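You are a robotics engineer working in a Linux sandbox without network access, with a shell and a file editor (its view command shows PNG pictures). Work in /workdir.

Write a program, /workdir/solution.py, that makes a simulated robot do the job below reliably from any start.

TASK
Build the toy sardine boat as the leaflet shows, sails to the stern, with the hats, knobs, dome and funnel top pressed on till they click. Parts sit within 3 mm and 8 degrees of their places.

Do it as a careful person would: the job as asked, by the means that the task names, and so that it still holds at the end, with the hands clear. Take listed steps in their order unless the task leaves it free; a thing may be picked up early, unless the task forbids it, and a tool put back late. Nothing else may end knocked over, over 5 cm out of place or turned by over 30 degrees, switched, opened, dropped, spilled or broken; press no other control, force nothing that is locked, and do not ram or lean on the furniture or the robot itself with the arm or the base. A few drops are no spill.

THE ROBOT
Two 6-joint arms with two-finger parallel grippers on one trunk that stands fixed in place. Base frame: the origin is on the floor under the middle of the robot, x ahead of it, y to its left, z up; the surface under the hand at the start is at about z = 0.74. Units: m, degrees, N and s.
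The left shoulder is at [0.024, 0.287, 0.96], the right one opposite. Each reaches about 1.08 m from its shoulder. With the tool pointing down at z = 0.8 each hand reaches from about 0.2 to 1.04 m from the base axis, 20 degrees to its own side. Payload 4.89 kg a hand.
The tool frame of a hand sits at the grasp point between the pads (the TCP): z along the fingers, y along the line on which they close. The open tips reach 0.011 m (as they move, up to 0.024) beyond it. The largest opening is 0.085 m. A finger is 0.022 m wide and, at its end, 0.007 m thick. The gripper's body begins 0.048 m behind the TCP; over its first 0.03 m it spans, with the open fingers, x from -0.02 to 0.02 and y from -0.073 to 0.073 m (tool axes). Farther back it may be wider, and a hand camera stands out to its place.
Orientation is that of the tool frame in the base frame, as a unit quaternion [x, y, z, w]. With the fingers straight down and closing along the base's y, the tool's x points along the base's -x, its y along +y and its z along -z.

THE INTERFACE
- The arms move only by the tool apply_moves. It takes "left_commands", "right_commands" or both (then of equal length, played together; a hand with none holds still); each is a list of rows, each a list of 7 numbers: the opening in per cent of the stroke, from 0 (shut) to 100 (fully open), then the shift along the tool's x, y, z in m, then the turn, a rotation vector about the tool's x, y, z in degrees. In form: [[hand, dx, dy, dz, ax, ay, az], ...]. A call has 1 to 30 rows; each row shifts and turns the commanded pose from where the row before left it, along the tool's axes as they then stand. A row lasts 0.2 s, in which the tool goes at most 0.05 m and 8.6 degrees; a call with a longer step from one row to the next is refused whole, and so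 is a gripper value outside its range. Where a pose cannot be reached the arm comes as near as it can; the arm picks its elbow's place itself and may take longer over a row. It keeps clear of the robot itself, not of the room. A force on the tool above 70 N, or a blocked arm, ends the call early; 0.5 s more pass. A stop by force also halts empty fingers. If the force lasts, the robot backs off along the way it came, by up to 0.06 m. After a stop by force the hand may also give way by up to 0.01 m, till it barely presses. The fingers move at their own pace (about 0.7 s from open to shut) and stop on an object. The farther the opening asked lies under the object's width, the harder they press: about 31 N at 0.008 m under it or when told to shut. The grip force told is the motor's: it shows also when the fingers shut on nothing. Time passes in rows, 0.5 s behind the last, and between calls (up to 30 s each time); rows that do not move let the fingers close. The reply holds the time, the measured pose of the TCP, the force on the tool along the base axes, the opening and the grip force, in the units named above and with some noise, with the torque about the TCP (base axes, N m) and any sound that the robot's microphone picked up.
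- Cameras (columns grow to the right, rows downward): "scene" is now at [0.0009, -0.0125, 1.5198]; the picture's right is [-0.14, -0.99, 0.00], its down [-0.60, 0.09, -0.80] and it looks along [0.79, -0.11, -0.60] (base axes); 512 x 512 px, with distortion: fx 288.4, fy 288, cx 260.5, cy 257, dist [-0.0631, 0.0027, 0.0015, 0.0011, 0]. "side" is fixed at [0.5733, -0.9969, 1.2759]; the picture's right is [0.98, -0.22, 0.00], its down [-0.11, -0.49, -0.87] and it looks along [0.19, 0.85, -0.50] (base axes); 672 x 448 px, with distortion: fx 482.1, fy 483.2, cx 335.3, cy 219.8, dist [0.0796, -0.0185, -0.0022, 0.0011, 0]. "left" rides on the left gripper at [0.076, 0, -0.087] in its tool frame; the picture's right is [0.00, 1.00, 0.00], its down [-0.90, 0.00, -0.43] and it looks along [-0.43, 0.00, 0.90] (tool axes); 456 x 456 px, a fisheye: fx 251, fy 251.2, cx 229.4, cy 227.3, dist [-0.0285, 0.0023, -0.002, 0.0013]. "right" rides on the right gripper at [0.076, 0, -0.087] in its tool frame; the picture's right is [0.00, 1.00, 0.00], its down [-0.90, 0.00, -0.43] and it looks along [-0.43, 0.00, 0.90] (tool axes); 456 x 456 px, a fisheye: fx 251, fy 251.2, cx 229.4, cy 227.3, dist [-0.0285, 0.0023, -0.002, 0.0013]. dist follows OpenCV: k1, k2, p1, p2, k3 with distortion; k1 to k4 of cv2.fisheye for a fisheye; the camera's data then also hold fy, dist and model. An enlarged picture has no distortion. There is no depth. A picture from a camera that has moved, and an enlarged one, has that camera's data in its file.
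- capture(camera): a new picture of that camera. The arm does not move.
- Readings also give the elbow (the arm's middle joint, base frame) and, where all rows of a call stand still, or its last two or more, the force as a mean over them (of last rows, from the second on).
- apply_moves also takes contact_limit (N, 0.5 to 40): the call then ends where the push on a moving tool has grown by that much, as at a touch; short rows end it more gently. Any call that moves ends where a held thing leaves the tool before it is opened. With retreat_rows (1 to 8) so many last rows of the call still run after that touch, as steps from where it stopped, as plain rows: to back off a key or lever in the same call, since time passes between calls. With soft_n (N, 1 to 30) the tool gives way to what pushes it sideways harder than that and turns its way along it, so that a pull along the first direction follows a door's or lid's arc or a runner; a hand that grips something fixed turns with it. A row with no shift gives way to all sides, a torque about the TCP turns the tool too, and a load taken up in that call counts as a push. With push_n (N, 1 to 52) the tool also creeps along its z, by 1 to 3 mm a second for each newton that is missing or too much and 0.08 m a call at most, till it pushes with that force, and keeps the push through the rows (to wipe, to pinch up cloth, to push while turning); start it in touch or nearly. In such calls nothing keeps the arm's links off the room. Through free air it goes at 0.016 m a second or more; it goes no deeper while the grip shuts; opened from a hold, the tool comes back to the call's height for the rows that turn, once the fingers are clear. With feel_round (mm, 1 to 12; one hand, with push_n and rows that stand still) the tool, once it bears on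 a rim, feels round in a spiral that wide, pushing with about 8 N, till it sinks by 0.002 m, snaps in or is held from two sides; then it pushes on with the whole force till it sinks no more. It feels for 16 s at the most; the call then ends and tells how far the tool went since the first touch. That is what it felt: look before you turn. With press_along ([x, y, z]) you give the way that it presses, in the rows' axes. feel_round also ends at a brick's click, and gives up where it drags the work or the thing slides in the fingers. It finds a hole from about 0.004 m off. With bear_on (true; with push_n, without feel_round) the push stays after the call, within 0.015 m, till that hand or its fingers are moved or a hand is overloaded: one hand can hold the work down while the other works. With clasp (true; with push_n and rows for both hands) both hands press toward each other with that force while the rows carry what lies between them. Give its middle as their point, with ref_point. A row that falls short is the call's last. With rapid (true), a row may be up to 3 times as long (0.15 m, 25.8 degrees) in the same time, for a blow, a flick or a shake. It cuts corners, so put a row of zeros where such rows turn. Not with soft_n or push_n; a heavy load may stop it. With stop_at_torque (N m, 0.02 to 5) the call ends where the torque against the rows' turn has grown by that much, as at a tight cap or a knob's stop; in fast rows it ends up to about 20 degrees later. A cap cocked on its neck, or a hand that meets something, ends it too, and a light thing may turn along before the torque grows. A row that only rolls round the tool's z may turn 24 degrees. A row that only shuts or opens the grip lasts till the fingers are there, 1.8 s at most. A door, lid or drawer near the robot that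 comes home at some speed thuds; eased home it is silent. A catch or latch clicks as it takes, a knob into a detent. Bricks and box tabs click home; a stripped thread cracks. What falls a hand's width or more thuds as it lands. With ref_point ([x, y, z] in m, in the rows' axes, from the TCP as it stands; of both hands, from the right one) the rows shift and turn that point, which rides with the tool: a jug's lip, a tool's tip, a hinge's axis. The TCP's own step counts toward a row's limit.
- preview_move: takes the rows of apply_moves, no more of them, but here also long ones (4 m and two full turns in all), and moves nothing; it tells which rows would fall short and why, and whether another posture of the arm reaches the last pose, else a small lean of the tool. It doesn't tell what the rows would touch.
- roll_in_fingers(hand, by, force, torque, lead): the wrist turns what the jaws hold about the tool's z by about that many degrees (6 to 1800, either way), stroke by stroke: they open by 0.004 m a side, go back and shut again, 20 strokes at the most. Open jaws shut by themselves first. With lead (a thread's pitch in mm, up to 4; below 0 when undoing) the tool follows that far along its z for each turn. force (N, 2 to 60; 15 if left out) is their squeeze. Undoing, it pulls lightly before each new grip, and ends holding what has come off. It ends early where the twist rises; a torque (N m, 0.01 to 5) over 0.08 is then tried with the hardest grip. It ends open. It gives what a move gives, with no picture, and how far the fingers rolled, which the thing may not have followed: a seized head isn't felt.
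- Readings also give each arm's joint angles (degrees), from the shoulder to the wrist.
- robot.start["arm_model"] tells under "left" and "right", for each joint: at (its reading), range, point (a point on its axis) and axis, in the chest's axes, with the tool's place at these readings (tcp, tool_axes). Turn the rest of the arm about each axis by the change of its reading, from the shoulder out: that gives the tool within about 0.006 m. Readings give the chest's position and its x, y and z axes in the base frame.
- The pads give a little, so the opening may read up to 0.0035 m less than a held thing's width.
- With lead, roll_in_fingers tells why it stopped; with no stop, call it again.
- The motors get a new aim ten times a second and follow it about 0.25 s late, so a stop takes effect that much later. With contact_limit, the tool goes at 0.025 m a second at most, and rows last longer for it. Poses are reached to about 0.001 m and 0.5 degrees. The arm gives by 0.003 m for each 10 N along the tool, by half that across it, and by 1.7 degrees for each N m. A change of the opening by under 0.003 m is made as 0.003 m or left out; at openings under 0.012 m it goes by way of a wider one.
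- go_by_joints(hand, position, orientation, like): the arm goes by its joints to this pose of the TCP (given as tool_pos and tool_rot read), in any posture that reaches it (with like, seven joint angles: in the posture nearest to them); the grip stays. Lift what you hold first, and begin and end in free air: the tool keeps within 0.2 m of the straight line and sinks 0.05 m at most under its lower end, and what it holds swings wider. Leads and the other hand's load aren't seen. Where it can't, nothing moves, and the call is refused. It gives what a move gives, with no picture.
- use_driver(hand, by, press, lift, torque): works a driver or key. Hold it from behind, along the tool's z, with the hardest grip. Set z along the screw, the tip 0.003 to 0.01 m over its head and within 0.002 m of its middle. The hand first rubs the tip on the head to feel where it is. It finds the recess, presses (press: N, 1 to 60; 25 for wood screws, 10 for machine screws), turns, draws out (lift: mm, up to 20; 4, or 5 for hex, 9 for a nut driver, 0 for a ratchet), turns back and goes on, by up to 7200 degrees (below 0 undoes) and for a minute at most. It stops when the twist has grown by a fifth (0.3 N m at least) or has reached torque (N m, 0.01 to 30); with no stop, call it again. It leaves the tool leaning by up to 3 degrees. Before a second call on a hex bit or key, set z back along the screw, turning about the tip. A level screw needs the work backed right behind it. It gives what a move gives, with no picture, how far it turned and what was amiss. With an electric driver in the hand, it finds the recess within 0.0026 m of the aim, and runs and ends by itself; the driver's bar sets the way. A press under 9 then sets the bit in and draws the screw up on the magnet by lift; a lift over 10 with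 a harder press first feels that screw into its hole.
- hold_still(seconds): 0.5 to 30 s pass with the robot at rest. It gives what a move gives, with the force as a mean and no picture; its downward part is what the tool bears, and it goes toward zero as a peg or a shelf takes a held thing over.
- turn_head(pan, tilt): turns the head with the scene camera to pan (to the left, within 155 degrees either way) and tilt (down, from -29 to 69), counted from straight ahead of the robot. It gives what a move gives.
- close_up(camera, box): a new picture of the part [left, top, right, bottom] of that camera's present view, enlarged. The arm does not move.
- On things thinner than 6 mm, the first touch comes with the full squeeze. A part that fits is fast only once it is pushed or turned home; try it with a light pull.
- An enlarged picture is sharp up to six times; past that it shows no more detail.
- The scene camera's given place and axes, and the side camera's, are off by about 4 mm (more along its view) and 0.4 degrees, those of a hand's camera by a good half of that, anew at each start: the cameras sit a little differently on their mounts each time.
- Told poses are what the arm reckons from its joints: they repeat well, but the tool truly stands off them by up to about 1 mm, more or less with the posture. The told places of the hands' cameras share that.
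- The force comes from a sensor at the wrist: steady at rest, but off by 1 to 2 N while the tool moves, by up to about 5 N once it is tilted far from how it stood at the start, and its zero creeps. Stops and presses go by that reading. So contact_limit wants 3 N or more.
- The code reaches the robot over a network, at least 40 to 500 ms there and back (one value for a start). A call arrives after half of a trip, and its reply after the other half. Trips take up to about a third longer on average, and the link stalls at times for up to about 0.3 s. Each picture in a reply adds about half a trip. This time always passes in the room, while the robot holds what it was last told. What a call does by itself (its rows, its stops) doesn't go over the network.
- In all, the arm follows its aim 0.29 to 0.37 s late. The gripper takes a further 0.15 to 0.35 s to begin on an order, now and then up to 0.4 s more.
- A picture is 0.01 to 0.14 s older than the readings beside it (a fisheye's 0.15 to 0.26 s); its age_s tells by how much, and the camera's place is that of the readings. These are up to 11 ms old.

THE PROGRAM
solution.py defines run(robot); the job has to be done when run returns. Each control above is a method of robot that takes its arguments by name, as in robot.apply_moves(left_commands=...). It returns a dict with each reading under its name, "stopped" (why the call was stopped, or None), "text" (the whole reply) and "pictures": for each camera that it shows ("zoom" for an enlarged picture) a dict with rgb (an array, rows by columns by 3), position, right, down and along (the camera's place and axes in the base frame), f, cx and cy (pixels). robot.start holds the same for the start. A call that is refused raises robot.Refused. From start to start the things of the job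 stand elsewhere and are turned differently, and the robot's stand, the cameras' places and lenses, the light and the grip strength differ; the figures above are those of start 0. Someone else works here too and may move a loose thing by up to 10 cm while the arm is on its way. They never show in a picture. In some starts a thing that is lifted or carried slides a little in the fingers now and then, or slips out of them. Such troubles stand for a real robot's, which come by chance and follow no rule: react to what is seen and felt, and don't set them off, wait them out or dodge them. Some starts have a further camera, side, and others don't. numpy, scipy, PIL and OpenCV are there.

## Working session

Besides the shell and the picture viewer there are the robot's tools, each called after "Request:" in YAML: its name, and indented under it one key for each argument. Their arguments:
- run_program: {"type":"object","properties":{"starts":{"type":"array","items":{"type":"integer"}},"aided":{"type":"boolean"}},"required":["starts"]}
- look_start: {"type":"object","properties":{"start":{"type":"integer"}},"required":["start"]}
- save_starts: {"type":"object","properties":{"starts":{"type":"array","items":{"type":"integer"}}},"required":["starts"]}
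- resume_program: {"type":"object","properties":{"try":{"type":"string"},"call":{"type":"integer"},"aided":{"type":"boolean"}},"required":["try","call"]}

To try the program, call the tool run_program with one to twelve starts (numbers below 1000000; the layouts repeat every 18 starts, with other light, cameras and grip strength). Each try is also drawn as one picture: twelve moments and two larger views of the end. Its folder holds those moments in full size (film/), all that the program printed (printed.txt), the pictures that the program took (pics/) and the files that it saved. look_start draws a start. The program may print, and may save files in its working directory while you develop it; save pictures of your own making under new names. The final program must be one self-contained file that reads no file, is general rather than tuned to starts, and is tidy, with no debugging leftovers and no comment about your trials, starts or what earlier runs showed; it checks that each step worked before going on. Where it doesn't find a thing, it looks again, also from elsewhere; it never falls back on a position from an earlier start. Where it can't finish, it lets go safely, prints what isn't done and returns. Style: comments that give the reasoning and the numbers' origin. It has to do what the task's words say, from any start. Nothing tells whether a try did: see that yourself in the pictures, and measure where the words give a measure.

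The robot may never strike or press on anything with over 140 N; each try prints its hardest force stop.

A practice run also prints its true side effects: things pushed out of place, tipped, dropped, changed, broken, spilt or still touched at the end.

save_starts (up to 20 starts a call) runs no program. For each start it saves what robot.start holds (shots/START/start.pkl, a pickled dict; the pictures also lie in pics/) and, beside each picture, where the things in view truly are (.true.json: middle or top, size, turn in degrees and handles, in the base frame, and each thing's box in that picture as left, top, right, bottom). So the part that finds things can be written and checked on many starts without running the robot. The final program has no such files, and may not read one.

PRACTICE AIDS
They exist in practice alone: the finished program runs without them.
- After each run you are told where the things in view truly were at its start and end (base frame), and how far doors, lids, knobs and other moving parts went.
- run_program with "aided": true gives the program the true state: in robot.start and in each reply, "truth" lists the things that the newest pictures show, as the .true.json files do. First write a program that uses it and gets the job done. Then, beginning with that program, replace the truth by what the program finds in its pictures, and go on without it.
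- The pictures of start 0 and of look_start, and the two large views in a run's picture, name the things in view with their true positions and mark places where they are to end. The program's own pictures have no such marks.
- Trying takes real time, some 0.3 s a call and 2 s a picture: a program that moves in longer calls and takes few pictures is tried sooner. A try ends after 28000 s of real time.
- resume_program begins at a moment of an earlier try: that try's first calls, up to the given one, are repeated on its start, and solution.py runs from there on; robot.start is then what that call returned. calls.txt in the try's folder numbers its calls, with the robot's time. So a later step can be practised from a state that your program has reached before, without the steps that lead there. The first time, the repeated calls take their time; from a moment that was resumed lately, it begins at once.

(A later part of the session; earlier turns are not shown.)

```bash
cd /workdir; cat src/i_hands.py
```

```text
# ---------------------------------------------------------------------------
# Handling a part
# ---------------------------------------------------------------------------

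FLAT = (5, 5, 0.7, 0.05, 0.05, 5)  # the doubt about a thing that rests on a level surface: mm, then degrees
SNAP = 2 * MM  # how far a cap sinks as it clicks


class Hands(Bench):
    def visibility(self, arm, thing, T, above=0.0):
        """The share of a thing, up from a height, that other things would leave in view from a tool pose."""
        counts = [np.sum(edges_seen(arm.view(things, T), thing, thing.T)[0][:, 2] >= above)
                  for things in (self.things(), [])]
        return counts[0] / max(counts[1], 30)

    def pictures_of(self, arm, thing, margin=8 * MM):
        """A close-up of a thing, after one of its top if it is tall."""
        P = thing.corners()
        views = [P[P[:, 2] > P[:, 2].max() - 0.03], P] if np.ptp(P[:, 2]) > 0.1 else [P]
        return [arm.look((P[:, None] + CUBE[::2] * margin).reshape(-1, 3), self.things()) for P in views]

    def lose(self, part):
        part.misses.append(part.T[:3, 3])
        part.astray = True
        raise Setback(f'the {part.name} is not where it was seen')

    def sight(self, arm, part):
        """Measure a loose part from close by."""
        spread, turns = FLAT, (-4, 0, 4) if part.period else (0,)
        if part.holder and part.holder.T is not None and norm(gap(part.holder.T, part.T)[:3] - PLATE * UP) < 0.015:
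            # A mast leans in its holder, and from above that looks much like a shift: the holder fixes its foot.
            T, support = locate(self.pictures_of(arm, part.holder), part.holder, FLAT, 8 * MM, turns)
            spread, turns = (4, 4, 0.7, 2, 2, 4), (0,)
            if support > SEEN:
                part.holder.T, spread = T, (0.3, 0.3, 0.3, 1.2, 1.2, 3)
                part.T = T @ level(0, 0, PLATE, 180 * round(yaw_of(inverse(T) @ part.T) / 180))
        T, support = locate(self.pictures_of(arm, part), part, spread, 8 * MM, turns)
        if support < (SEEN if part.astray else SURE):  # one that is astray has just been examined
            self.lose(part)
        part.T = T

    def viewpoints(self, arm, part):
        """Rate and give three tool poses for seeing a part: close, unhindered and up to a radian apart."""
        middle, relief, options = middle_of(part.corners()), Relief(self.things()), []
        for heading, pitch in itertools.product(range(-150, 151, 30), (-25, 0, 20, 40)):
            # The camera's axis crosses the tool's 72 mm beyond the TCP.
            tools = [aim(middle, heading, pitch) @ pose(-(part.shape.size() / 2 + back) * UP)
                     for back in (0.06, 0.12, 0.2)]
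            for T in itertools.islice((T for T in tools if relief.room(arm.side, T, arm.opening) >= 8), 1):
                sight = (T @ MOUNT)[:3, 3] - middle
                options.append((min(0.8, self.visibility(arm, part, T)) / norm(sight), unit(sight), T))
        chosen = []
        for _ in range(min(3, len(options))):
            rated = [(worth * min([1] + [norm(sight - view[1]) for view in chosen]), sight, T)
                     for worth, sight, T in options]
            chosen.append(max(rated, key=lambda view: view[0]))
        return sum(view[0] for view in chosen), arm, [view[2] for view in chosen]

    def examine(self, part):
        """Look at a part that went astray from several sides, to tell how it lies; give the arm that looked."""
        _, arm, views = max((self.viewpoints(arm, part) for arm in self.arms.values()), key=lambda rated: rated[0])
        if len(views) < 2:
            self.lose(part)
        reach, pictures = 0.025 + part.shape.size() / 5, []  # the survey may have it on the wrong level
        for T in views:
            self.travel(arm, T)
            pictures += self.pictures_of(arm, part, 0.7 * reach)[-1:]
        T, supports = how_it_lies(pictures, part, reach, [p for p in self.parts if p in self.things(part)])
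        if sorted(supports)[-2] < SURE:
            self.lose(part)
        part.T = T
        drops = np.array([TABLE] + [floor.z for floor in self.floors()]) - part.corners()[:, 2].min()
        if np.abs(drops).min() < 2.5 * MM:
            part.T = raised(part.T, drops[np.abs(drops).argmin()])
        return arm

    def pick(self, part, transfer):
        arm, grip, twist = self.arms[transfer.side], transfer.grip, level(0, 0, 0, transfer.twist)
        part.T = transfer.pick @ transfer.hold @ inverse(twist)
        arm.jaws = gape(grip, transfer.twist)
        hovers = [raised(transfer.pick, headroom(part, grip) + 0.02 * k) for k in range(6)]
        hovers = [T for T in hovers if joints(arm.side, T, 3) is not None]
        self.travel(arm, max(hovers, key=lambda T: min(0.8, self.visibility(arm, part, T))))
        self.sight(arm, part)
        part.astray = True  # till it has been set down as planned
        tool = part.T @ twist @ inverse(transfer.hold)
        above = raised(tool, headroom(part, grip) - 8 * MM)
        arm.go(straight(arm.aimed, above, 0.02))
        if arm.follow(straight(above, tool, 4 * MM) + [tool], contact_limit=4) and arm.T[2, 3] > tool[2, 3] + 2 * MM:
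            arm.go(straight(arm.aimed, above, 0.01))
            raise Setback(f'the fingers met something beside the {part.name}')
        arm.resync()
        arm.set_jaws(0)
        part.T = part.T @ twist
        arm.part, arm.grip, arm.hold = part, grip, inverse(arm.T) @ part.T
        arm.hold[1, 3] -= apply(arm.hold, (0, 0, grip.low * MM))[1]  # the jaws centre it
        if not -3 < arm.opening - grip.width < 2:
            self.release(arm)
            raise Setback(f'the jaws did not close on the {part.name}')
        lifted = raised((upright(part.T) if tilt_of(part.T) < 5 else part.T) @ inverse(arm.hold), 1 * MM)
        clear = raised(lifted, 0.03 if part.holder else 0.01)
        arm.go(straight(arm.aimed, lifted, 2 * MM) + straight(lifted, clear, 6 * MM))

    def release(self, arm):
        part, arm.part = arm.part, None
        arm.set_jaws(max(arm.opening, arm.grip.width) + RELEASE)
        arm.resync()
        arm.go(straight(arm.aimed, raised(arm.aimed, headroom(part, arm.grip) - 5 * MM), 0.01))

    def check_hold(self, arm, pictures):
        """Measure how the part sits in the fingers; tell whether it was seen there."""
        part, axes = arm.part, arm.T[:3, :3]
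        part.T = arm.T @ arm.hold
        centre = apply(part.T, (0, 0, (arm.grip.low + 3) * MM))
        # The part's size in the picture tells its distance less well than the arm knows it from the grip.
        along = unit(centre - pictures[0].T[:3, 3])
        slanted = np.column_stack([np.cross(axes[:, 1], along), axes[:, 1], along])
        if part.holder:  # the round mast may roll between the pads
            own = np.column_stack([np.cross(axes[:, 1], part.T[:3, 2]), axes[:, 1], part.T[:3, 2]])
            T, support = best_fit(refine(pictures, part, part.T, (1.5, 0.3, 0.1, 1, 2, 6), (slanted, own), centre,
                                         4 * MM, part.T @ level(0, 0, 0, roll)) for roll in range(-15, 16, 3))
        else:
            T, support = refine(pictures, part, part.T, (1.5, 0.3, 0.1, 0.4, 1, 0.5), (slanted, axes), centre)
        if support < CLEAR:
            # It may have slid between the pads, or swung about the line on which they close.
            swung = [nudged(T, np.r_[0, 0, 0, np.radians(a) * axes[:, 1]], centre) for a in range(-30, 31, 3)]
            for begin in search(pictures[-1 if part.holder else 0], part, swung, 0.01, 1 * MM, axes.T[::2]):
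                slid, better = refine(pictures, part, begin, (3, 0.3, 3, 0.6, 4, 1), axes, centre, 2 * MM)
                if better > support + 0.15:  # the looser fit alone gains up to 0.1
                    T, support = slid, better
        if support > SEEN:
            part.T, arm.hold = T, inverse(arm.T) @ T
        return support > SEEN

    def line_up(self, arm, place):
        """Look at the part in the hand and at its host in the same pictures, so that their errors cancel.

        Gives the host's pose as they show it.
        """
        part, host, things = arm.part, place.host, self.things()
        mouth = apply(host.T @ place.seat, CUBE * (0.015, 0.015, -min(0.02, place.depth)) + place.depth * UP)
        P = part.corners()
        pictures = [arm.look(np.vstack([mouth, P[P[:, 2] < part.T[2, 3] + 0.06]]), things)]
        if part.holder:
            pictures.append(arm.look(P, things))
        elif host is self.hull:
            pictures.append(arm.look(apply(host.T, np.r_[place.seat[:2, 3], 0] + CUBE * (0.1, 0.06, 0.02)), things))
        elif host in self.sails:
            pictures.append(arm.look(host.corners(), things))
        seen = self.check_hold(arm, pictures)
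        if host is BARE_TABLE:
            return host.T
        if not seen:
            raise Setback(f'the {part.name} is not seen in the fingers')
        for picture in pictures:
            picture.screens = arm.screens(things)
        if host is self.hull:
            return self.sight_hull(pictures, (2, 2, 0.7, 0.25, 0.25, 0.6), 10 * MM)
        lean = 1.5 if host in self.sails else 0.7
        T, support = locate(pictures, host, (1.5, 1.5, 0.6, lean, lean, 3), 5 * MM)
        if support < SEEN:
            if host in self.parts:
                host.placed, host.astray = False, True
            raise Setback(f'the {host.name} is not where it was')
        host.T = T
        return T

    def approach(self, arm, place):
        """The tool's pose over a place, with the part as it is held and turned as suits the arm best; or None."""
        part, relief, G = arm.part, Relief(self.things(arm.part)), inverse(arm.hold)
        # The hold is never quite the planned one, so the limits are eased: the part may
        # be let go 1.5 mm high, or up to 11 mm high if that is only to set it down.
        for drop in (1.5 * MM,) if place.depth else (1.5 * MM, 5 * MM, 11 * MM):
            goal, lift = raised(place.host.T @ landing(place, arm.grip), drop), place.depth + HOVER - 1.5 * MM
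            for _, tool in stances(relief, arm.side, part, goal, G, arm.grip.width + RELEASE - 2, lift, leeway=3):
                if route(relief, arm.side, arm.aimed, raised(tool, lift), arm.opening, part, arm.hold):
                    return raised(tool, lift)
        return None

    def vantage(self, arm, host, over):
        """The pose `over`, or one beside it if a cap held there would hide the top of its host."""
        if host in self.parts:
            relief, aside = Relief(self.things(arm.part)), np.cross(over[:3, 1], UP)
            for T in (over, shifted(over, 0.02 * aside), shifted(over, -0.02 * aside)):
                arm.part.T = T @ arm.hold
                if (self.visibility(arm, host, T, host.shape.corners()[:, 2].max() - 0.025) > 0.3
                        and relief.room(arm.side, T, arm.opening, 3)):
                    return T
        return over

    def bring(self, arm, place):
        """Carry the part over its place and line it up; give the tool's pose for letting go, and the seat's."""
        for _ in range(3):
            over = self.approach(arm, place)
            if over is None:
                break
            self.travel(arm, self.vantage(arm, place.host, over))
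            spot = landing(place, arm.grip)
            spot = spot @ level(0, 0, 0, yaw_of(inverse(place.host.T @ spot) @ over @ arm.hold))
            planned = place.host.T @ spot @ inverse(arm.hold)
            host = self.line_up(arm, place)
            goal = host @ spot @ inverse(arm.hold)
            # A small correction leaves the planned margins as they are; a large one has to be planned anew.
            change = gap(planned, goal)
            if norm(change[:3]) < 6 * MM and norm(change[3:]) < np.radians(4):
                return goal, host @ place.seat
        raise Setback(f'the {arm.part.name}, as it is held, cannot be brought to its place')

    def lower(self, arm, goal, depth, home):
        """Slide the part down its pegs or into its socket, to the tool pose `goal` or until it catches for good.

        Gives the height at which it stopped, and the force reading in free air.
        """
        arm.settle(raised(goal, depth + 3 * MM if depth else arm.T[2, 3] - goal[2, 3]))
        zero = arm.force

        def height():
            return arm.T[2, 3] - goal[2, 3]

        for _ in range(3):
            # Slowly through the mouth, where it may catch, and faster from there on.
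            slow = np.arange(height() - 1 * MM, max(-1 * MM, depth - 4 * MM), -1.25 * MM)
            fast = np.arange(min(depth - 4 * MM, height() - 1 * MM), -1 * MM, -3 * MM)
            arm.follow([raised(arm.aimed, h - height()) for h in (*slow, *fast, -1 * MM, -1 * MM)], contact_limit=5)
            caught = height()
            if caught < home or not depth:
                break
            # Pegs and sockets are chamfered: leant on lightly, a part that has caught shows the way in.
            arm.press(zero, (5, 7, 8, 8), 2 * MM)
            if height() > caught - 1 * MM:
                break
        return height(), zero

    def put(self, arm, place):
        part = arm.part
        snaps = part.clicks and place is part.place
        # This far down, a part cannot miss any more: a cap is pressed the rest of the way, another part drops.
        engaged = min(place.depth - 3 * MM, 8 * MM)
        # The hull slides at 3 N, so a part that misses is lifted and tried 1.5 mm aside, never rubbed about.
        for miss in [np.zeros(3)] * 2 + [turn('z', angle) @ (1.5 * MM, 0, 0) for angle in (0, 180, 60, 240, 120, 300)]:
            goal, seat = self.bring(arm, place)
            arm.clicked = False
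            height, zero = self.lower(arm, shifted(goal, miss), place.depth, engaged if snaps else 2.5 * MM)
            if height < engaged or not place.depth:
                break
            arm.go(straight(arm.aimed, raised(arm.aimed, place.depth + HOVER - height), 5 * MM))
        else:
            raise Setback(f'the {part.name} does not go on')
        if snaps:
            arm.press(zero, (9, 13, 17, 21, 25), height + 1 * MM)
        if place.host.shape is HOLDER:
            other = next(sail for sail in self.sails if sail.holder is place.host)
            part.holder, other.holder = other.holder, part.holder
        self.release(arm)
        if place is not part.place:
            part.T = place.host.T @ place.seat
            part.astray = part.askew()
        elif not self.make_sure(arm, part, seat, height):
            raise Setback(f'the {part.name} is not home')

    def make_sure(self, arm, part, seat, proud):
        """See to it that a part, which may still stand `proud` of its seat, is home; tell whether it is."""
        home = self.click_home(arm, part, seat) if part.clicks else self.push_home(arm, part, seat, proud)
        if home:
            part.T, part.placed, part.astray = part.seat(), True, False
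        return home

    def push_home(self, arm, part, seat, proud):
        for presses_left in (2, 1, 0):
            part.T, fits = raised(seat, proud), []
            pictures = self.pictures_of(arm, part)
            for height in (0, proud) if proud > 2 * MM else (0,):
                part.T = raised(seat, height)
                fits.append(locate(pictures, part, (0.7, 0.7, 2, 2, 2, 3), 4 * MM))
            T, support = best_fit(fits)
            proud = max(0.0, T[2, 3] - seat[2, 3])
            part.T = raised(seat, proud)
            # One view tells the height to about 1 mm and the tilt to about 1.5 degrees.
            if support > SEEN and proud < 2.5 * MM and tilt_of(T) < 5:
                return True
            if support < LIKELY or not presses_left:
                return False
            self.press_on_top(arm, part, (6, 9))

    def click_home(self, arm, part, seat):
        """Press a cap till it clicks. It jams if it is pressed off its middle, so up to three spots are tried."""
        part.T, down = raised(seat, SNAP), False
        for behind in (1, -1, 3):
            if arm.clicked:
                break
            # A masthead has up to 7 mm of play, so the cap is sought anew each time.
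            T, support = locate(self.pictures_of(arm, part, 12 * MM), part, (3, 3, 0.5, 1.5, 1.5, 3), 8 * MM)
            if support < LIKELY:
                return False
            part.T = level(*T[:2, 3], seat[2, 3] + SNAP)
            down |= abs(self.press_on_top(arm, part, (12, 19, 26, 33, 40, 45, 48), behind) - SNAP) < 2.5 * MM
        if down and not arm.clicked:
            print(f'No click was heard from the {part.name}, but it is down and gives no further.')
        return arm.clicked or down

    def press_on_top(self, arm, part, forces, behind=1):
        """Press a part down with the shut fingertips, and tell how far below its supposed top they came to rest.

        Held between the pads, it would slide at 13 to 21 N. A leaning hand presses with the pads'
        slightly rounded corner, which is set `behind` the part's axis (mm).
        """
        top, relief = part.shape.corners()[:, 2].max() / MM, Relief(self.things(part))
        ways = cheapest_first([(abs(pitch) / 10, grip_pose(heading, pitch, 0, top, behind=behind if pitch else None))
                               for pitch in PITCHES for heading in ((0, 90) if part.period else (0,))],
                              lambda G: itertools.islice(stances(relief, arm.side, part, part.T, G, 12, 0.015), 1))
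        _, tool = next(ways, (None, None))
        if tool is None:
            raise Setback(f'the top of the {part.name} is out of reach')
        arm.jaws = 0
        self.travel(arm, raised(tool, 0.015))
        arm.settle(raised(tool, 9 * MM))
        zero = arm.force
        arm.follow(straight(arm.aimed, raised(arm.aimed, -12 * MM), 1.5 * MM), contact_limit=4)
        arm.press(zero, forces, 8 * MM)
        sunk = tool[2, 3] - arm.T[2, 3]
        arm.go(straight(arm.aimed, raised(tool, 0.015), 5 * MM))
        if relief.room(arm.side, arm.aimed, 30, 3):
            arm.set_jaws(30)  # so that the camera sees the part again
        return sunk

    def let_go(self, arm):
        """Lower the hand just where it is till it touches down, and open it."""
        bottom = raised(arm.aimed, TABLE - 10 * MM - arm.part.corners()[:, 2].min())
        if not arm.follow(straight(arm.aimed, bottom, 4 * MM) + [bottom], contact_limit=4):
            raise Setback(f'there is nothing under the {arm.part.name} to set it on')
        self.release(arm)
```

```bash
cd /workdir; cat src/h_bench.py src/e_find.py
```

```text
# ---------------------------------------------------------------------------
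# What is where
# ---------------------------------------------------------------------------

# A fit is rated by the share of the thing's edges that show where it puts them. True fits reach 0.6 to 0.95,
# chance ones seldom 0.4. A find is rated by that share times the likeness of its paint.
CLEAR, SURE, SEEN, LIKELY = 0.7, 0.55, 0.45, 0.3
FAINT = 0.1  # enough to go and examine a part that went astray, since it may lie at any slant
CUBE = np.array(list(itertools.product((-1, 1), (-1, 1), (0, 1))))


class Bench:
    """The robot, and what it knows of the things before it."""

    def __init__(self, robot):
        self.robot = robot
        self.arms = {side: Arm(robot, side) for side in MIRROR}
        self.hull, self.leaflet = Thing('hull', HULL, 'wood', 360), Thing('leaflet', LEAFLET, None)
        self.parts = kit(self.hull)
        self.sails = [part for part in self.parts if part.holder]
        self.head_correction = None
        self.top = None  # the outline of the table top
        self.lookouts = itertools.cycle((0.92, 0.8, 1.05))  # each survey looks down from elsewhere

    def things(self, *left_out):
        everything = [self.hull, self.leaflet, *self.parts, *(sail.holder for sail in self.sails)]
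        return [thing for thing in everything if thing.T is not None and thing not in left_out]

    def loose(self):
        return [part for part in self.parts if not part.placed]

    def aboard(self):
        return [part for part in self.parts if part.placed]

    def boat(self):
        """The hull with what it carries so far, as one thing to look for."""
        # Parts sit within 0.5 mm of their seats, but a mast may lean by a degree.
        riders = [(p.shape, inverse(self.hull.T) @ p.T, p not in self.sails and p.place.host not in self.sails)
                  for p in self.aboard()]
        boat = Thing('boat', HULL.carrying(riders), 'wood', 360)
        boat.T = self.hull.T
        return boat

    def set_hull(self, T):
        """Take over a measured pose of the hull, all but its height and tilt: those are the camera's errors."""
        T = level(*T[:2, 3], DECK, yaw_of(T))
        for part in self.aboard():
            part.T = T @ inverse(self.hull.T) @ part.T
        self.hull.T = T

    def travel(self, arm, goal):
        """Take one arm to a pose, with the other one parked."""
        if goal is not PARKED[arm.side]:
            self.park(*(other for other in self.arms.values() if other is not arm))
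        relief = Relief(self.things(arm.part))
        way = route(relief, arm.side, arm.aimed, goal, arm.jaws or arm.opening, arm.part, arm.hold)
        if way is None:
            raise Setback(f'the {arm.side} arm has no free way')
        arm.travel(way)

    def park(self, *arms):
        for arm in arms:
            if norm(arm.aimed[:3, 3] - PARKED[arm.side][:3, 3]) > 0.01:
                self.travel(arm, PARKED[arm.side])

    def calibrate(self):
        """Find how the cameras sit on the hands, trying other backgrounds if the pads do not show clearly."""
        for arm in self.arms.values():
            arm.jaws, fits = STROKE, []
            for T in (PARKED[arm.side], *(PARKED[arm.side] @ level(0, 0, 0, roll) for roll in (40, -40))):
                if best_fit(fits)[1] < 0.75:
                    self.travel(arm, T)
                    fits.append(arm.find_mount())
            if best_fit(fits)[1] < SEEN:
                raise Setback(f"the {arm.side} hand's camera does not show its pads")
            arm.correction = best_fit(fits)[0]

    def hover(self, point, height):
        """Take a hand to where its camera looks down on a point; give its arm, or None if neither gets there."""
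        relief = Relief(self.things())
        for arm in sorted(self.arms.values(), key=lambda arm: norm(ARM_BASE * MIRROR[arm.side] - point)):
            for back, pitch, heading in itertools.product((0.17, 0.24, 0.32, 0.4), (0, 15), (0, 30, -30)):
                T = aim(point + (-back, 0, height), heading, pitch)
                if relief.room(arm.side, T, STROKE):
                    arm.jaws = STROKE
                    self.travel(arm, T)
                    return arm
        return None

    def sight_hull(self, pictures, spread, reach):
        """Measure the hull in a hand's pictures; give its pose as they show it."""
        for picture in pictures:
            picture.screens = [item for item in picture.screens if item[0] not in (self.hull, *self.aboard())]
        T, support = locate(pictures, self.boat(), spread, reach, (-2, -1, 0, 1, 2))
        if support < SEEN:
            raise Setback('the hull is not where it was')
        self.set_hull(T)
        return T

    def panorama(self, wide, y):
        """The head's enlarged picture of the table, which is some 1.3 m long, to both sides of y."""
        points = [np.array([0.83, y + aside, TABLE]) for aside in (0.48, 0.16, -0.16, -0.48)]
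        boxes = [wide.box(wide.project(point), max(43, 0.21 * wide.scale(point))) for point in points]
        tiles = [self.robot.close_up(camera='scene', box=box)['pictures']['zoom'] for box in boxes]
        return stitched(tiles, self.head_correction)

    def trace_boat(self, picture):
        """Find the boat again by its edges, since its parts cover its wood: where it was, or else up to 0.12 m off."""
        boat, spread = self.boat(), (5, 5, 0.01, 0.01, 0.01, 3)
        fit = locate([picture], boat, spread, 10 * MM, (-2, 0, 2))
        if fit[1] > SURE:
            return fit
        poses = [boat.T @ level(0, 0, 0, yaw) for yaw in range(-44, 45, 2)]
        return best_fit([fit] + [refine([picture], boat, T, spread, reach=6 * MM)
                                 for T in search(picture, boat, poses, 0.12, 4 * MM)])

    def overview(self):
        """Find the hull and the leaflet; give the head's enlarged picture of the table round them."""
        self.park(*self.arms.values())
        known = self.head_correction is not None
        for pan in (0, 25, -25):
            self.robot.turn_head(pan=pan, tilt=42)
            wide = Picture(self.robot.capture(camera='scene')['pictures']['scene'], self.head_correction)
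            anywhere = Scan(wide, square((0.85, 0), (0.3, 0.6)))
            for guess in [self.hull.T] if known else [T for _, T in anywhere.candidates(self.hull, 2)[:3:2]]:
                picture = self.panorama(wide, guess[1, 3])
                if known:
                    T, score = self.trace_boat(picture)
                else:
                    finds = Scan(picture, square(guess[:2, 3], 0.25)).candidates(self.hull, 1)
                    T, score = best_fit(find[::-1] for find in finds)
                if score > LIKELY:
                    self.set_hull(T)
                    self.find_leaflet(wide)
                    return picture
        raise Setback('the hull is not to be seen')

    def find_leaflet(self, wide):
        """The leaflet stands behind the hull, facing the robot; it matters only as a thing to keep clear of."""
        x, y = self.hull.T[:2, 3]
        poses = [level(x + 0.2, y, TABLE, yaw) for yaw in range(-28, 29, 4)]
        T, support = best_fit(refine([wide], self.leaflet, T, (10, 10, 0.01, 0.01, 0.01, 3), reach=10 * MM)
                              for T in search(wide, self.leaflet, poses, 0.3, 0.008))
        if support > SURE:
            self.leaflet.T = T

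    def set_head_right(self, picture):
        """The head's camera is off by up to 10 mm on the table; the hull, measured by a hand, sets it right."""
        arm, P = self.hover(self.hull.T[:3, 3], 0.24), HULL.corners()
        if arm is None:
            raise Setback('the hull is out of reach')
        halves = [arm.look(apply(self.hull.T, P[end * P[:, 0] > -0.05]), []) for end in (-1, 1)]
        self.sight_hull(halves, (8, 8, 1, 0.2, 0.2, 2), 15 * MM)
        correction, _ = mount_error(picture, self.hull, self.hull.T, (4, 4, 6, 0.4, 0.4, 0.4), 20 * MM)
        picture.T = picture.told @ correction
        self.top = Scan(picture, square((0.85, self.hull.T[1, 3]), (0.3, 0.7))).table_top()
        self.head_correction = correction

    def find_sails(self, scan, missing, scores):
        """Find the holders, and tell by the outline above each which sail it holds and which way that points."""
        finds = []
        for score, T in scan.candidates(missing[0].holder, 4):
            for sail, yaw in itertools.product(missing, (0, 180)) if score > 0.7 * LIKELY else ():
                stand = T @ level(0, 0, 0, yaw)
                seen, support = refine([scan.picture], sail, raised(stand, PLATE), (0.5, 0.5, 0.3, 1.5, 1.5, 2),
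                                       reach=5 * MM)
                finds.append((support, sail.trust(min(support, 1.5 * score), seen), sail, stand, seen))
        for _, score, sail, stand, seen in sorted(finds, key=lambda find: -find[0]):
            others = [other.holder.T for other in self.sails if other.T is not None]
            if sail.T is None and score > LIKELY and all(norm(T[:3, 3] - stand[:3, 3]) > 0.05 for T in others):
                sail.T, sail.holder.T, scores[sail] = seen, stand, score

    def floors(self):
        """The flat tops on which a fallen part may come to rest."""
        tops = [apply(thing.T, thing.shape.solids[0][0]) for thing in self.things()
                if thing.shape in (HULL, HOLDER, CABIN, WHEELHOUSE, ROOF, BLOCK) and not thing.astray]
        return [Floor(P[:, 2].max(), P[:, :2]) for P in tops]

    def whereabouts(self, scan, part):
        """The (score, pose) pairs for where a picture may show a part."""
        if not part.astray:
            return scan.candidates(part, 4 if part.period else 10)
        finds = [find for floor in (None, *self.floors()) for find in scan.candidates(part, 4, floor, part.ways_up())]
        if part.place.host not in self.loose():  # it may also sit on its peg or in its socket, at any height
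            seats = [raised(part.seat(), height) for height in np.arange(0, part.place.depth, 4 * MM)]
            finds += [scan.judged(part, T, (1, 1, 2, 2, 2, 2), 3 * MM)
                      for T in seats + search(scan.picture, part, seats, 9 * MM, 1 * MM)]
        return finds

    def find_parts(self, picture, scores):
        """Look in a picture for the loose parts that are not yet sure; the best matches claim their places first."""
        scan, own_fingers = Scan(picture, self.top), picture.screens
        unsure = [part for part in self.loose() if scores.get(part, 0) < SURE and (part.astray or not part.holder)]
        missing = [sail for sail in self.sails if sail.T is None]
        if missing:
            picture.screens = own_fingers + [(t, t.T) for t in self.things(*unsure, *(sail.holder for sail in missing))]
            self.find_sails(scan, missing, scores)
        picture.screens = own_fingers + [(t, t.T) for t in self.things(*unsure)]
        finds = [(part.trust(score, T), part, T) for part in unsure for score, T in self.whereabouts(scan, part)]
        finds += [(scores[part], part, part.T) for part in unsure if part.T is not None]
        for part in unsure:
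            part.T = None
        for score, part, T in sorted(finds, key=lambda find: -find[0]):
            if part.T is None and score > (FAINT if part.astray else LIKELY):
                rivals = [t for t in self.things(self.leaflet) if not part.astray or t in self.loose()]
                if Relief(rivals).clears(footing(apply(T, part.shape.corners())) if part.astray else T[:3, 3], 4, -1):
                    part.T, scores[part] = T, score

    def survey(self):
        """Find the loose things: with the head first, then from above with a hand for what is still in doubt."""
        picture = self.overview()
        if self.head_correction is None:
            self.set_head_right(picture)
        for part in self.loose():
            if part.astray:
                part.T = None
        # A part that was seen before stays where it was unless a better match turns up: the boat may hide it now.
        scores = {part: SEEN for part in self.loose() if part.T is not None}
        self.find_parts(picture, scores)
        x = next(self.lookouts)
        for y in (0, -0.3, 0.3, -0.5, 0.5):
            if all(scores.get(part, 0) >= (LIKELY if part.holder and not part.astray else SURE) for part in self.loose()):
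                break
            point = np.array([x, self.hull.T[1, 3] + y, TABLE])
            arm = self.hover(point, 0.3)
            if arm:
                self.find_parts(arm.look(point + CUBE[::2] * 0.17, []), scores)


# ---------------------------------------------------------------------------
# Finding things by their paint
# ---------------------------------------------------------------------------

def stitched(tiles, correction=None):
    """One picture from enlarged ones that a camera took without moving."""
    f = np.mean([tile['f'] for tile in tiles])
    corners = [(np.array([[0, 0], tile['rgb'].shape[1::-1]]) - (tile['cx'], tile['cy'])) * f / tile['f'] for tile in tiles]
    low, high = np.min(corners, axis=(0, 1)), np.max(corners, axis=(0, 1))
    size = tuple((high - low).astype(int))
    total, weights = 0, 1e-6
    for tile, (corner, _) in zip(tiles, corners):
        warp = np.column_stack([np.eye(2) * f / tile['f'], corner - low])
        inner = ndimage.distance_transform_cdt(np.pad(np.ones(tile['rgb'].shape[:2]), 1))[1:-1, 1:-1]
        weight = cv2.warpAffine(inner.astype(np.float32) ** 2, warp, size)[..., None]
        total = total + weight * cv2.warpAffine(tile['rgb'], warp, size, flags=cv2.INTER_CUBIC,
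                                                borderMode=cv2.BORDER_REPLICATE)
        weights = weights + weight
    rgb = np.where(weights > 0.5, total / weights, np.median(tiles[len(tiles) // 2]['rgb'], axis=(0, 1)))
    return Picture(dict(tiles[0], rgb=np.round(rgb).astype(np.uint8), f=f, fy=f, cx=-low[0], cy=-low[1]), correction)


def silhouette(picture, thing, T, above=0.0):
    """A window round a thing in a picture, and the pixels in it that its paint and its solids (up from a height) cover."""
    solids = [(apply(T, corners), painted) for corners, _, painted in thing.shape.solids]
    outlines = [(picture.project(P), painted) for P, painted in solids if P[:, 2].max() > above]
    pixels, pad = picture.project(apply(T, thing.shape.corners())), 6 * MM * picture.scale(T[:3, 3]) + 2
    low = np.clip(pixels.min(axis=0) - pad, 0, picture.size - 1).astype(int)
    high = np.clip(pixels.max(axis=0) + pad, low + 1, picture.size).astype(int)
    mask = np.zeros((high - low)[::-1], np.uint8)
    for uv, painted in outlines:
        cv2.fillConvexPoly(mask, cv2.convexHull(np.round((uv - low) * 16).astype(np.int32)), 1 + painted, shift=4)
    return np.s_[low[1]:high[1], low[0]:high[0]], mask == 2, mask > 0


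# Hue, chroma and lightness ranges in Lab, once the picture is balanced so that the table top is grey with L = 73.
PAINTS = {'white': ((-180, 180), (0, 17), (55, 101)), 'black': ((-180, 180), (0, 15), (0, 36)),
          'sky': ((-128, -92), (20, 60), (45, 92)), 'blue': ((-90, -60), (24, 80), (10, 62)),
          'teal': ((165, 235), (14, 50), (20, 80)), 'green': ((130, 165), (20, 80), (15, 80)),
          'red': ((12, 43), (33, 110), (15, 70)), 'orange': ((42, 75), (26, 100), (35, 90)),
          'yellow': ((82, 104), (39, 110), (30, 100)), 'gold': ((78, 104), (30, 90), (25, 90)),
          'wood': ((62, 92), (15, 40), (35, 90))}


def square(middle, half):
    return np.asarray(middle)[:2] + np.array([(-1, -1), (1, -1), (1, 1), (-1, 1)]) * half


def depth_in(outline, P):
    """How far points lie inside a convex outline on the table."""
    sides = ConvexHull(outline).equations
    return -(P[..., :2] @ sides[:, :2].T + sides[:, 2]).max(axis=-1)


def resting(thing, spot, tip, step):
    """The poses of a thing, tipped so, with its middle over a spot; from one to the next its ends move by 2 steps."""
    P = thing.shape.corners() @ tip.T
    period = thing.period if abs(tip[2, 2]) > 0.99 else 360
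    yaws = np.arange(0, period or 1, np.degrees(4 * step / np.ptp(P[:, :2], axis=0).max()))
    return [level(*spot, yaw) @ pose(-footing(P), tip) for yaw in yaws]


Floor = collections.namedtuple('Floor', 'z outline')  # a level surface on which things may lie


class Scan:
    """A picture, searched for things that stand within an outline on the table."""

    def __init__(self, picture, outline):
        self.picture, self.outline = picture, outline
        spans = zip(outline.min(axis=0) - 0.03, outline.max(axis=0) + 0.03)
        self.grid = np.stack(np.meshgrid(*[np.arange(a, b, 2 * MM) for a, b in spans]), axis=-1)
        self.depth = depth_in(outline, self.grid)
        bare = sample(picture.rgb, self.pixels(TABLE))[picture.inside(self.pixels(TABLE)) & (self.depth > 0)]
        balanced = cv2.GaussianBlur(picture.rgb * 0.7 / np.median(bare, axis=0), (0, 0), 1)
        L, a, b = cv2.split(cv2.cvtColor(np.clip(balanced, 0, 1).astype(np.float32), cv2.COLOR_RGB2Lab))
        self.hue, self.chroma, self.lightness = np.degrees(np.arctan2(b, a)), np.hypot(a, b), L
        self.masks = {}

    def pixels(self, z):
        return self.picture.project(np.dstack([self.grid, np.full(self.grid.shape[:2], z)]))

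    def brightness(self):
        """The blue channel, in which the warm table is darkest, over its level in the 150 mm around."""
        blue = cv2.GaussianBlur(np.float32(self.picture.rgb[..., 2]), (0, 0), 1)
        shrink = 1 / (8 * MM * self.picture.scale(np.r_[self.grid.mean(axis=(0, 1)), TABLE]))
        around = ndimage.percentile_filter(cv2.resize(blue, None, None, shrink, shrink, cv2.INTER_AREA), 70, 19)
        return blue / (cv2.resize(around, blue.shape[::-1]) + 1)

    def painted(self, paint):
        if paint not in self.masks:
            hue, chroma, lightness = PAINTS[paint]
            self.masks[paint] = np.float32(((self.hue - hue[0]) % 360 <= hue[1] - hue[0])
                                           & (self.chroma >= chroma[0]) & (self.chroma <= chroma[1])
                                           & (self.lightness >= lightness[0]) & (self.lightness <= lightness[1]))
            if paint == 'white':
                self.masks[paint] *= np.clip((self.brightness() - 1.09) / 0.08, 0, 1)  # the planks' streaks reach 1.1
        return self.masks[paint]

    def table_top(self):
        """The outline of the grey planks, which a painted frame parts from the floor."""
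        uv = self.pixels(TABLE)
        grey = (sample(np.float32((self.chroma < 12) & (self.lightness > 40)), uv) > 0.5) & self.picture.inside(uv)
        patches, _ = ndimage.label(ndimage.binary_opening(ndimage.binary_closing(grey), iterations=3))
        P = self.grid[patches == np.bincount(patches[patches > 0]).argmax()]
        return P[ConvexHull(P).vertices]

    def seeds(self, thing, floor, z, count):
        """The places at height z over a floor with the most of the thing's paint on them and the least around."""
        free = self.painted(thing.paint).copy()
        for other, T in self.picture.screens:
            if other is not thing:
                window, _, covered = silhouette(self.picture, other, T, floor.z + 1 * MM)
                free[window][ndimage.binary_dilation(covered, iterations=3)] = 0
        uv = self.pixels(z)
        plan = sample(free, uv) * self.picture.inside(uv)
        cells = np.ptp(thing.shape.corners()[:, :2], axis=0).min() / (2 * MM)
        merit = ndimage.gaussian_filter(plan, cells / 4) - ndimage.gaussian_filter(plan, cells)
        if not thing.period:  # a round thing makes a spot, not a streak: take off what is lopsided
            xx, yy, xy = (ndimage.gaussian_filter(plan, cells / 3, order) for order in ((0, 2), (2, 0), (1, 1)))
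            merit -= (cells / 3) ** 2 * np.hypot(xx - yy, 2 * xy)
        peaks = np.flatnonzero((merit == ndimage.maximum_filter(merit, int(cells))) & (merit > 0.08))
        spots = self.grid.reshape(-1, 2)[peaks[np.argsort(-merit.flat[peaks])]]
        return spots[depth_in(floor.outline, spots) > -0.01][:count]

    def likeness(self, thing, T):
        """How well the thing's paint fills its outline at T without spilling over it (0 to 1)."""
        window, inner, covered = silhouette(self.picture, thing, T)
        paint, outside = self.painted(thing.paint)[window], ndimage.distance_transform_edt(~covered)
        ring = (outside > 2) & (outside < 2 + 4 * MM * self.picture.scale(T[:3, 3]))
        fill, spill = (paint[mask].sum() / max(1, mask.sum()) for mask in (inner, ring))
        return min(1.0, fill / 0.4) * (1 - spill)  # less than half of a block or of the buoy is painted

    def judged(self, thing, T, spread, reach):
        T, support = refine([self.picture], thing, T, spread, reach=reach)
        return support * self.likeness(thing, T), T

    def candidates(self, thing, count, floor=None, tips=(np.eye(3),)):
        """Poses at which the thing may rest on a floor (else the table), each with a score from 0 to 1."""
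        floor = floor or Floor(TABLE, self.outline + 0.02 * unit(self.outline - self.outline.mean(axis=0)))
        P = np.vstack([corners for corners, _, painted in thing.shape.solids if painted]) @ tips[0].T
        size = max(np.ptp((thing.shape.corners() @ tip.T)[:, :2], axis=0).max() for tip in tips)
        step, lean = max(1.5 * MM, size / 50), 0.01 if len(tips) == 1 else 3
        found = []
        for x, y in self.seeds(thing, floor, floor.z + np.median(P[:, 2]) - P[:, 2].min(), count):
            poses = [T for tip in tips for T in resting(thing, (x, y, floor.z), tip, step)]
            for T in search(self.picture, thing, poses, np.clip(0.6 * size, 0.012, 0.13), step, count=len(tips) + 1):
                found.append(self.judged(thing, T, (5, 5, 0.01, lean, lean, 5), 1.5 * step))
        return sorted((find for find in found if depth_in(floor.outline, find[1][:3, 3]) > -size / 2),
                      key=lambda find: -find[0])
```

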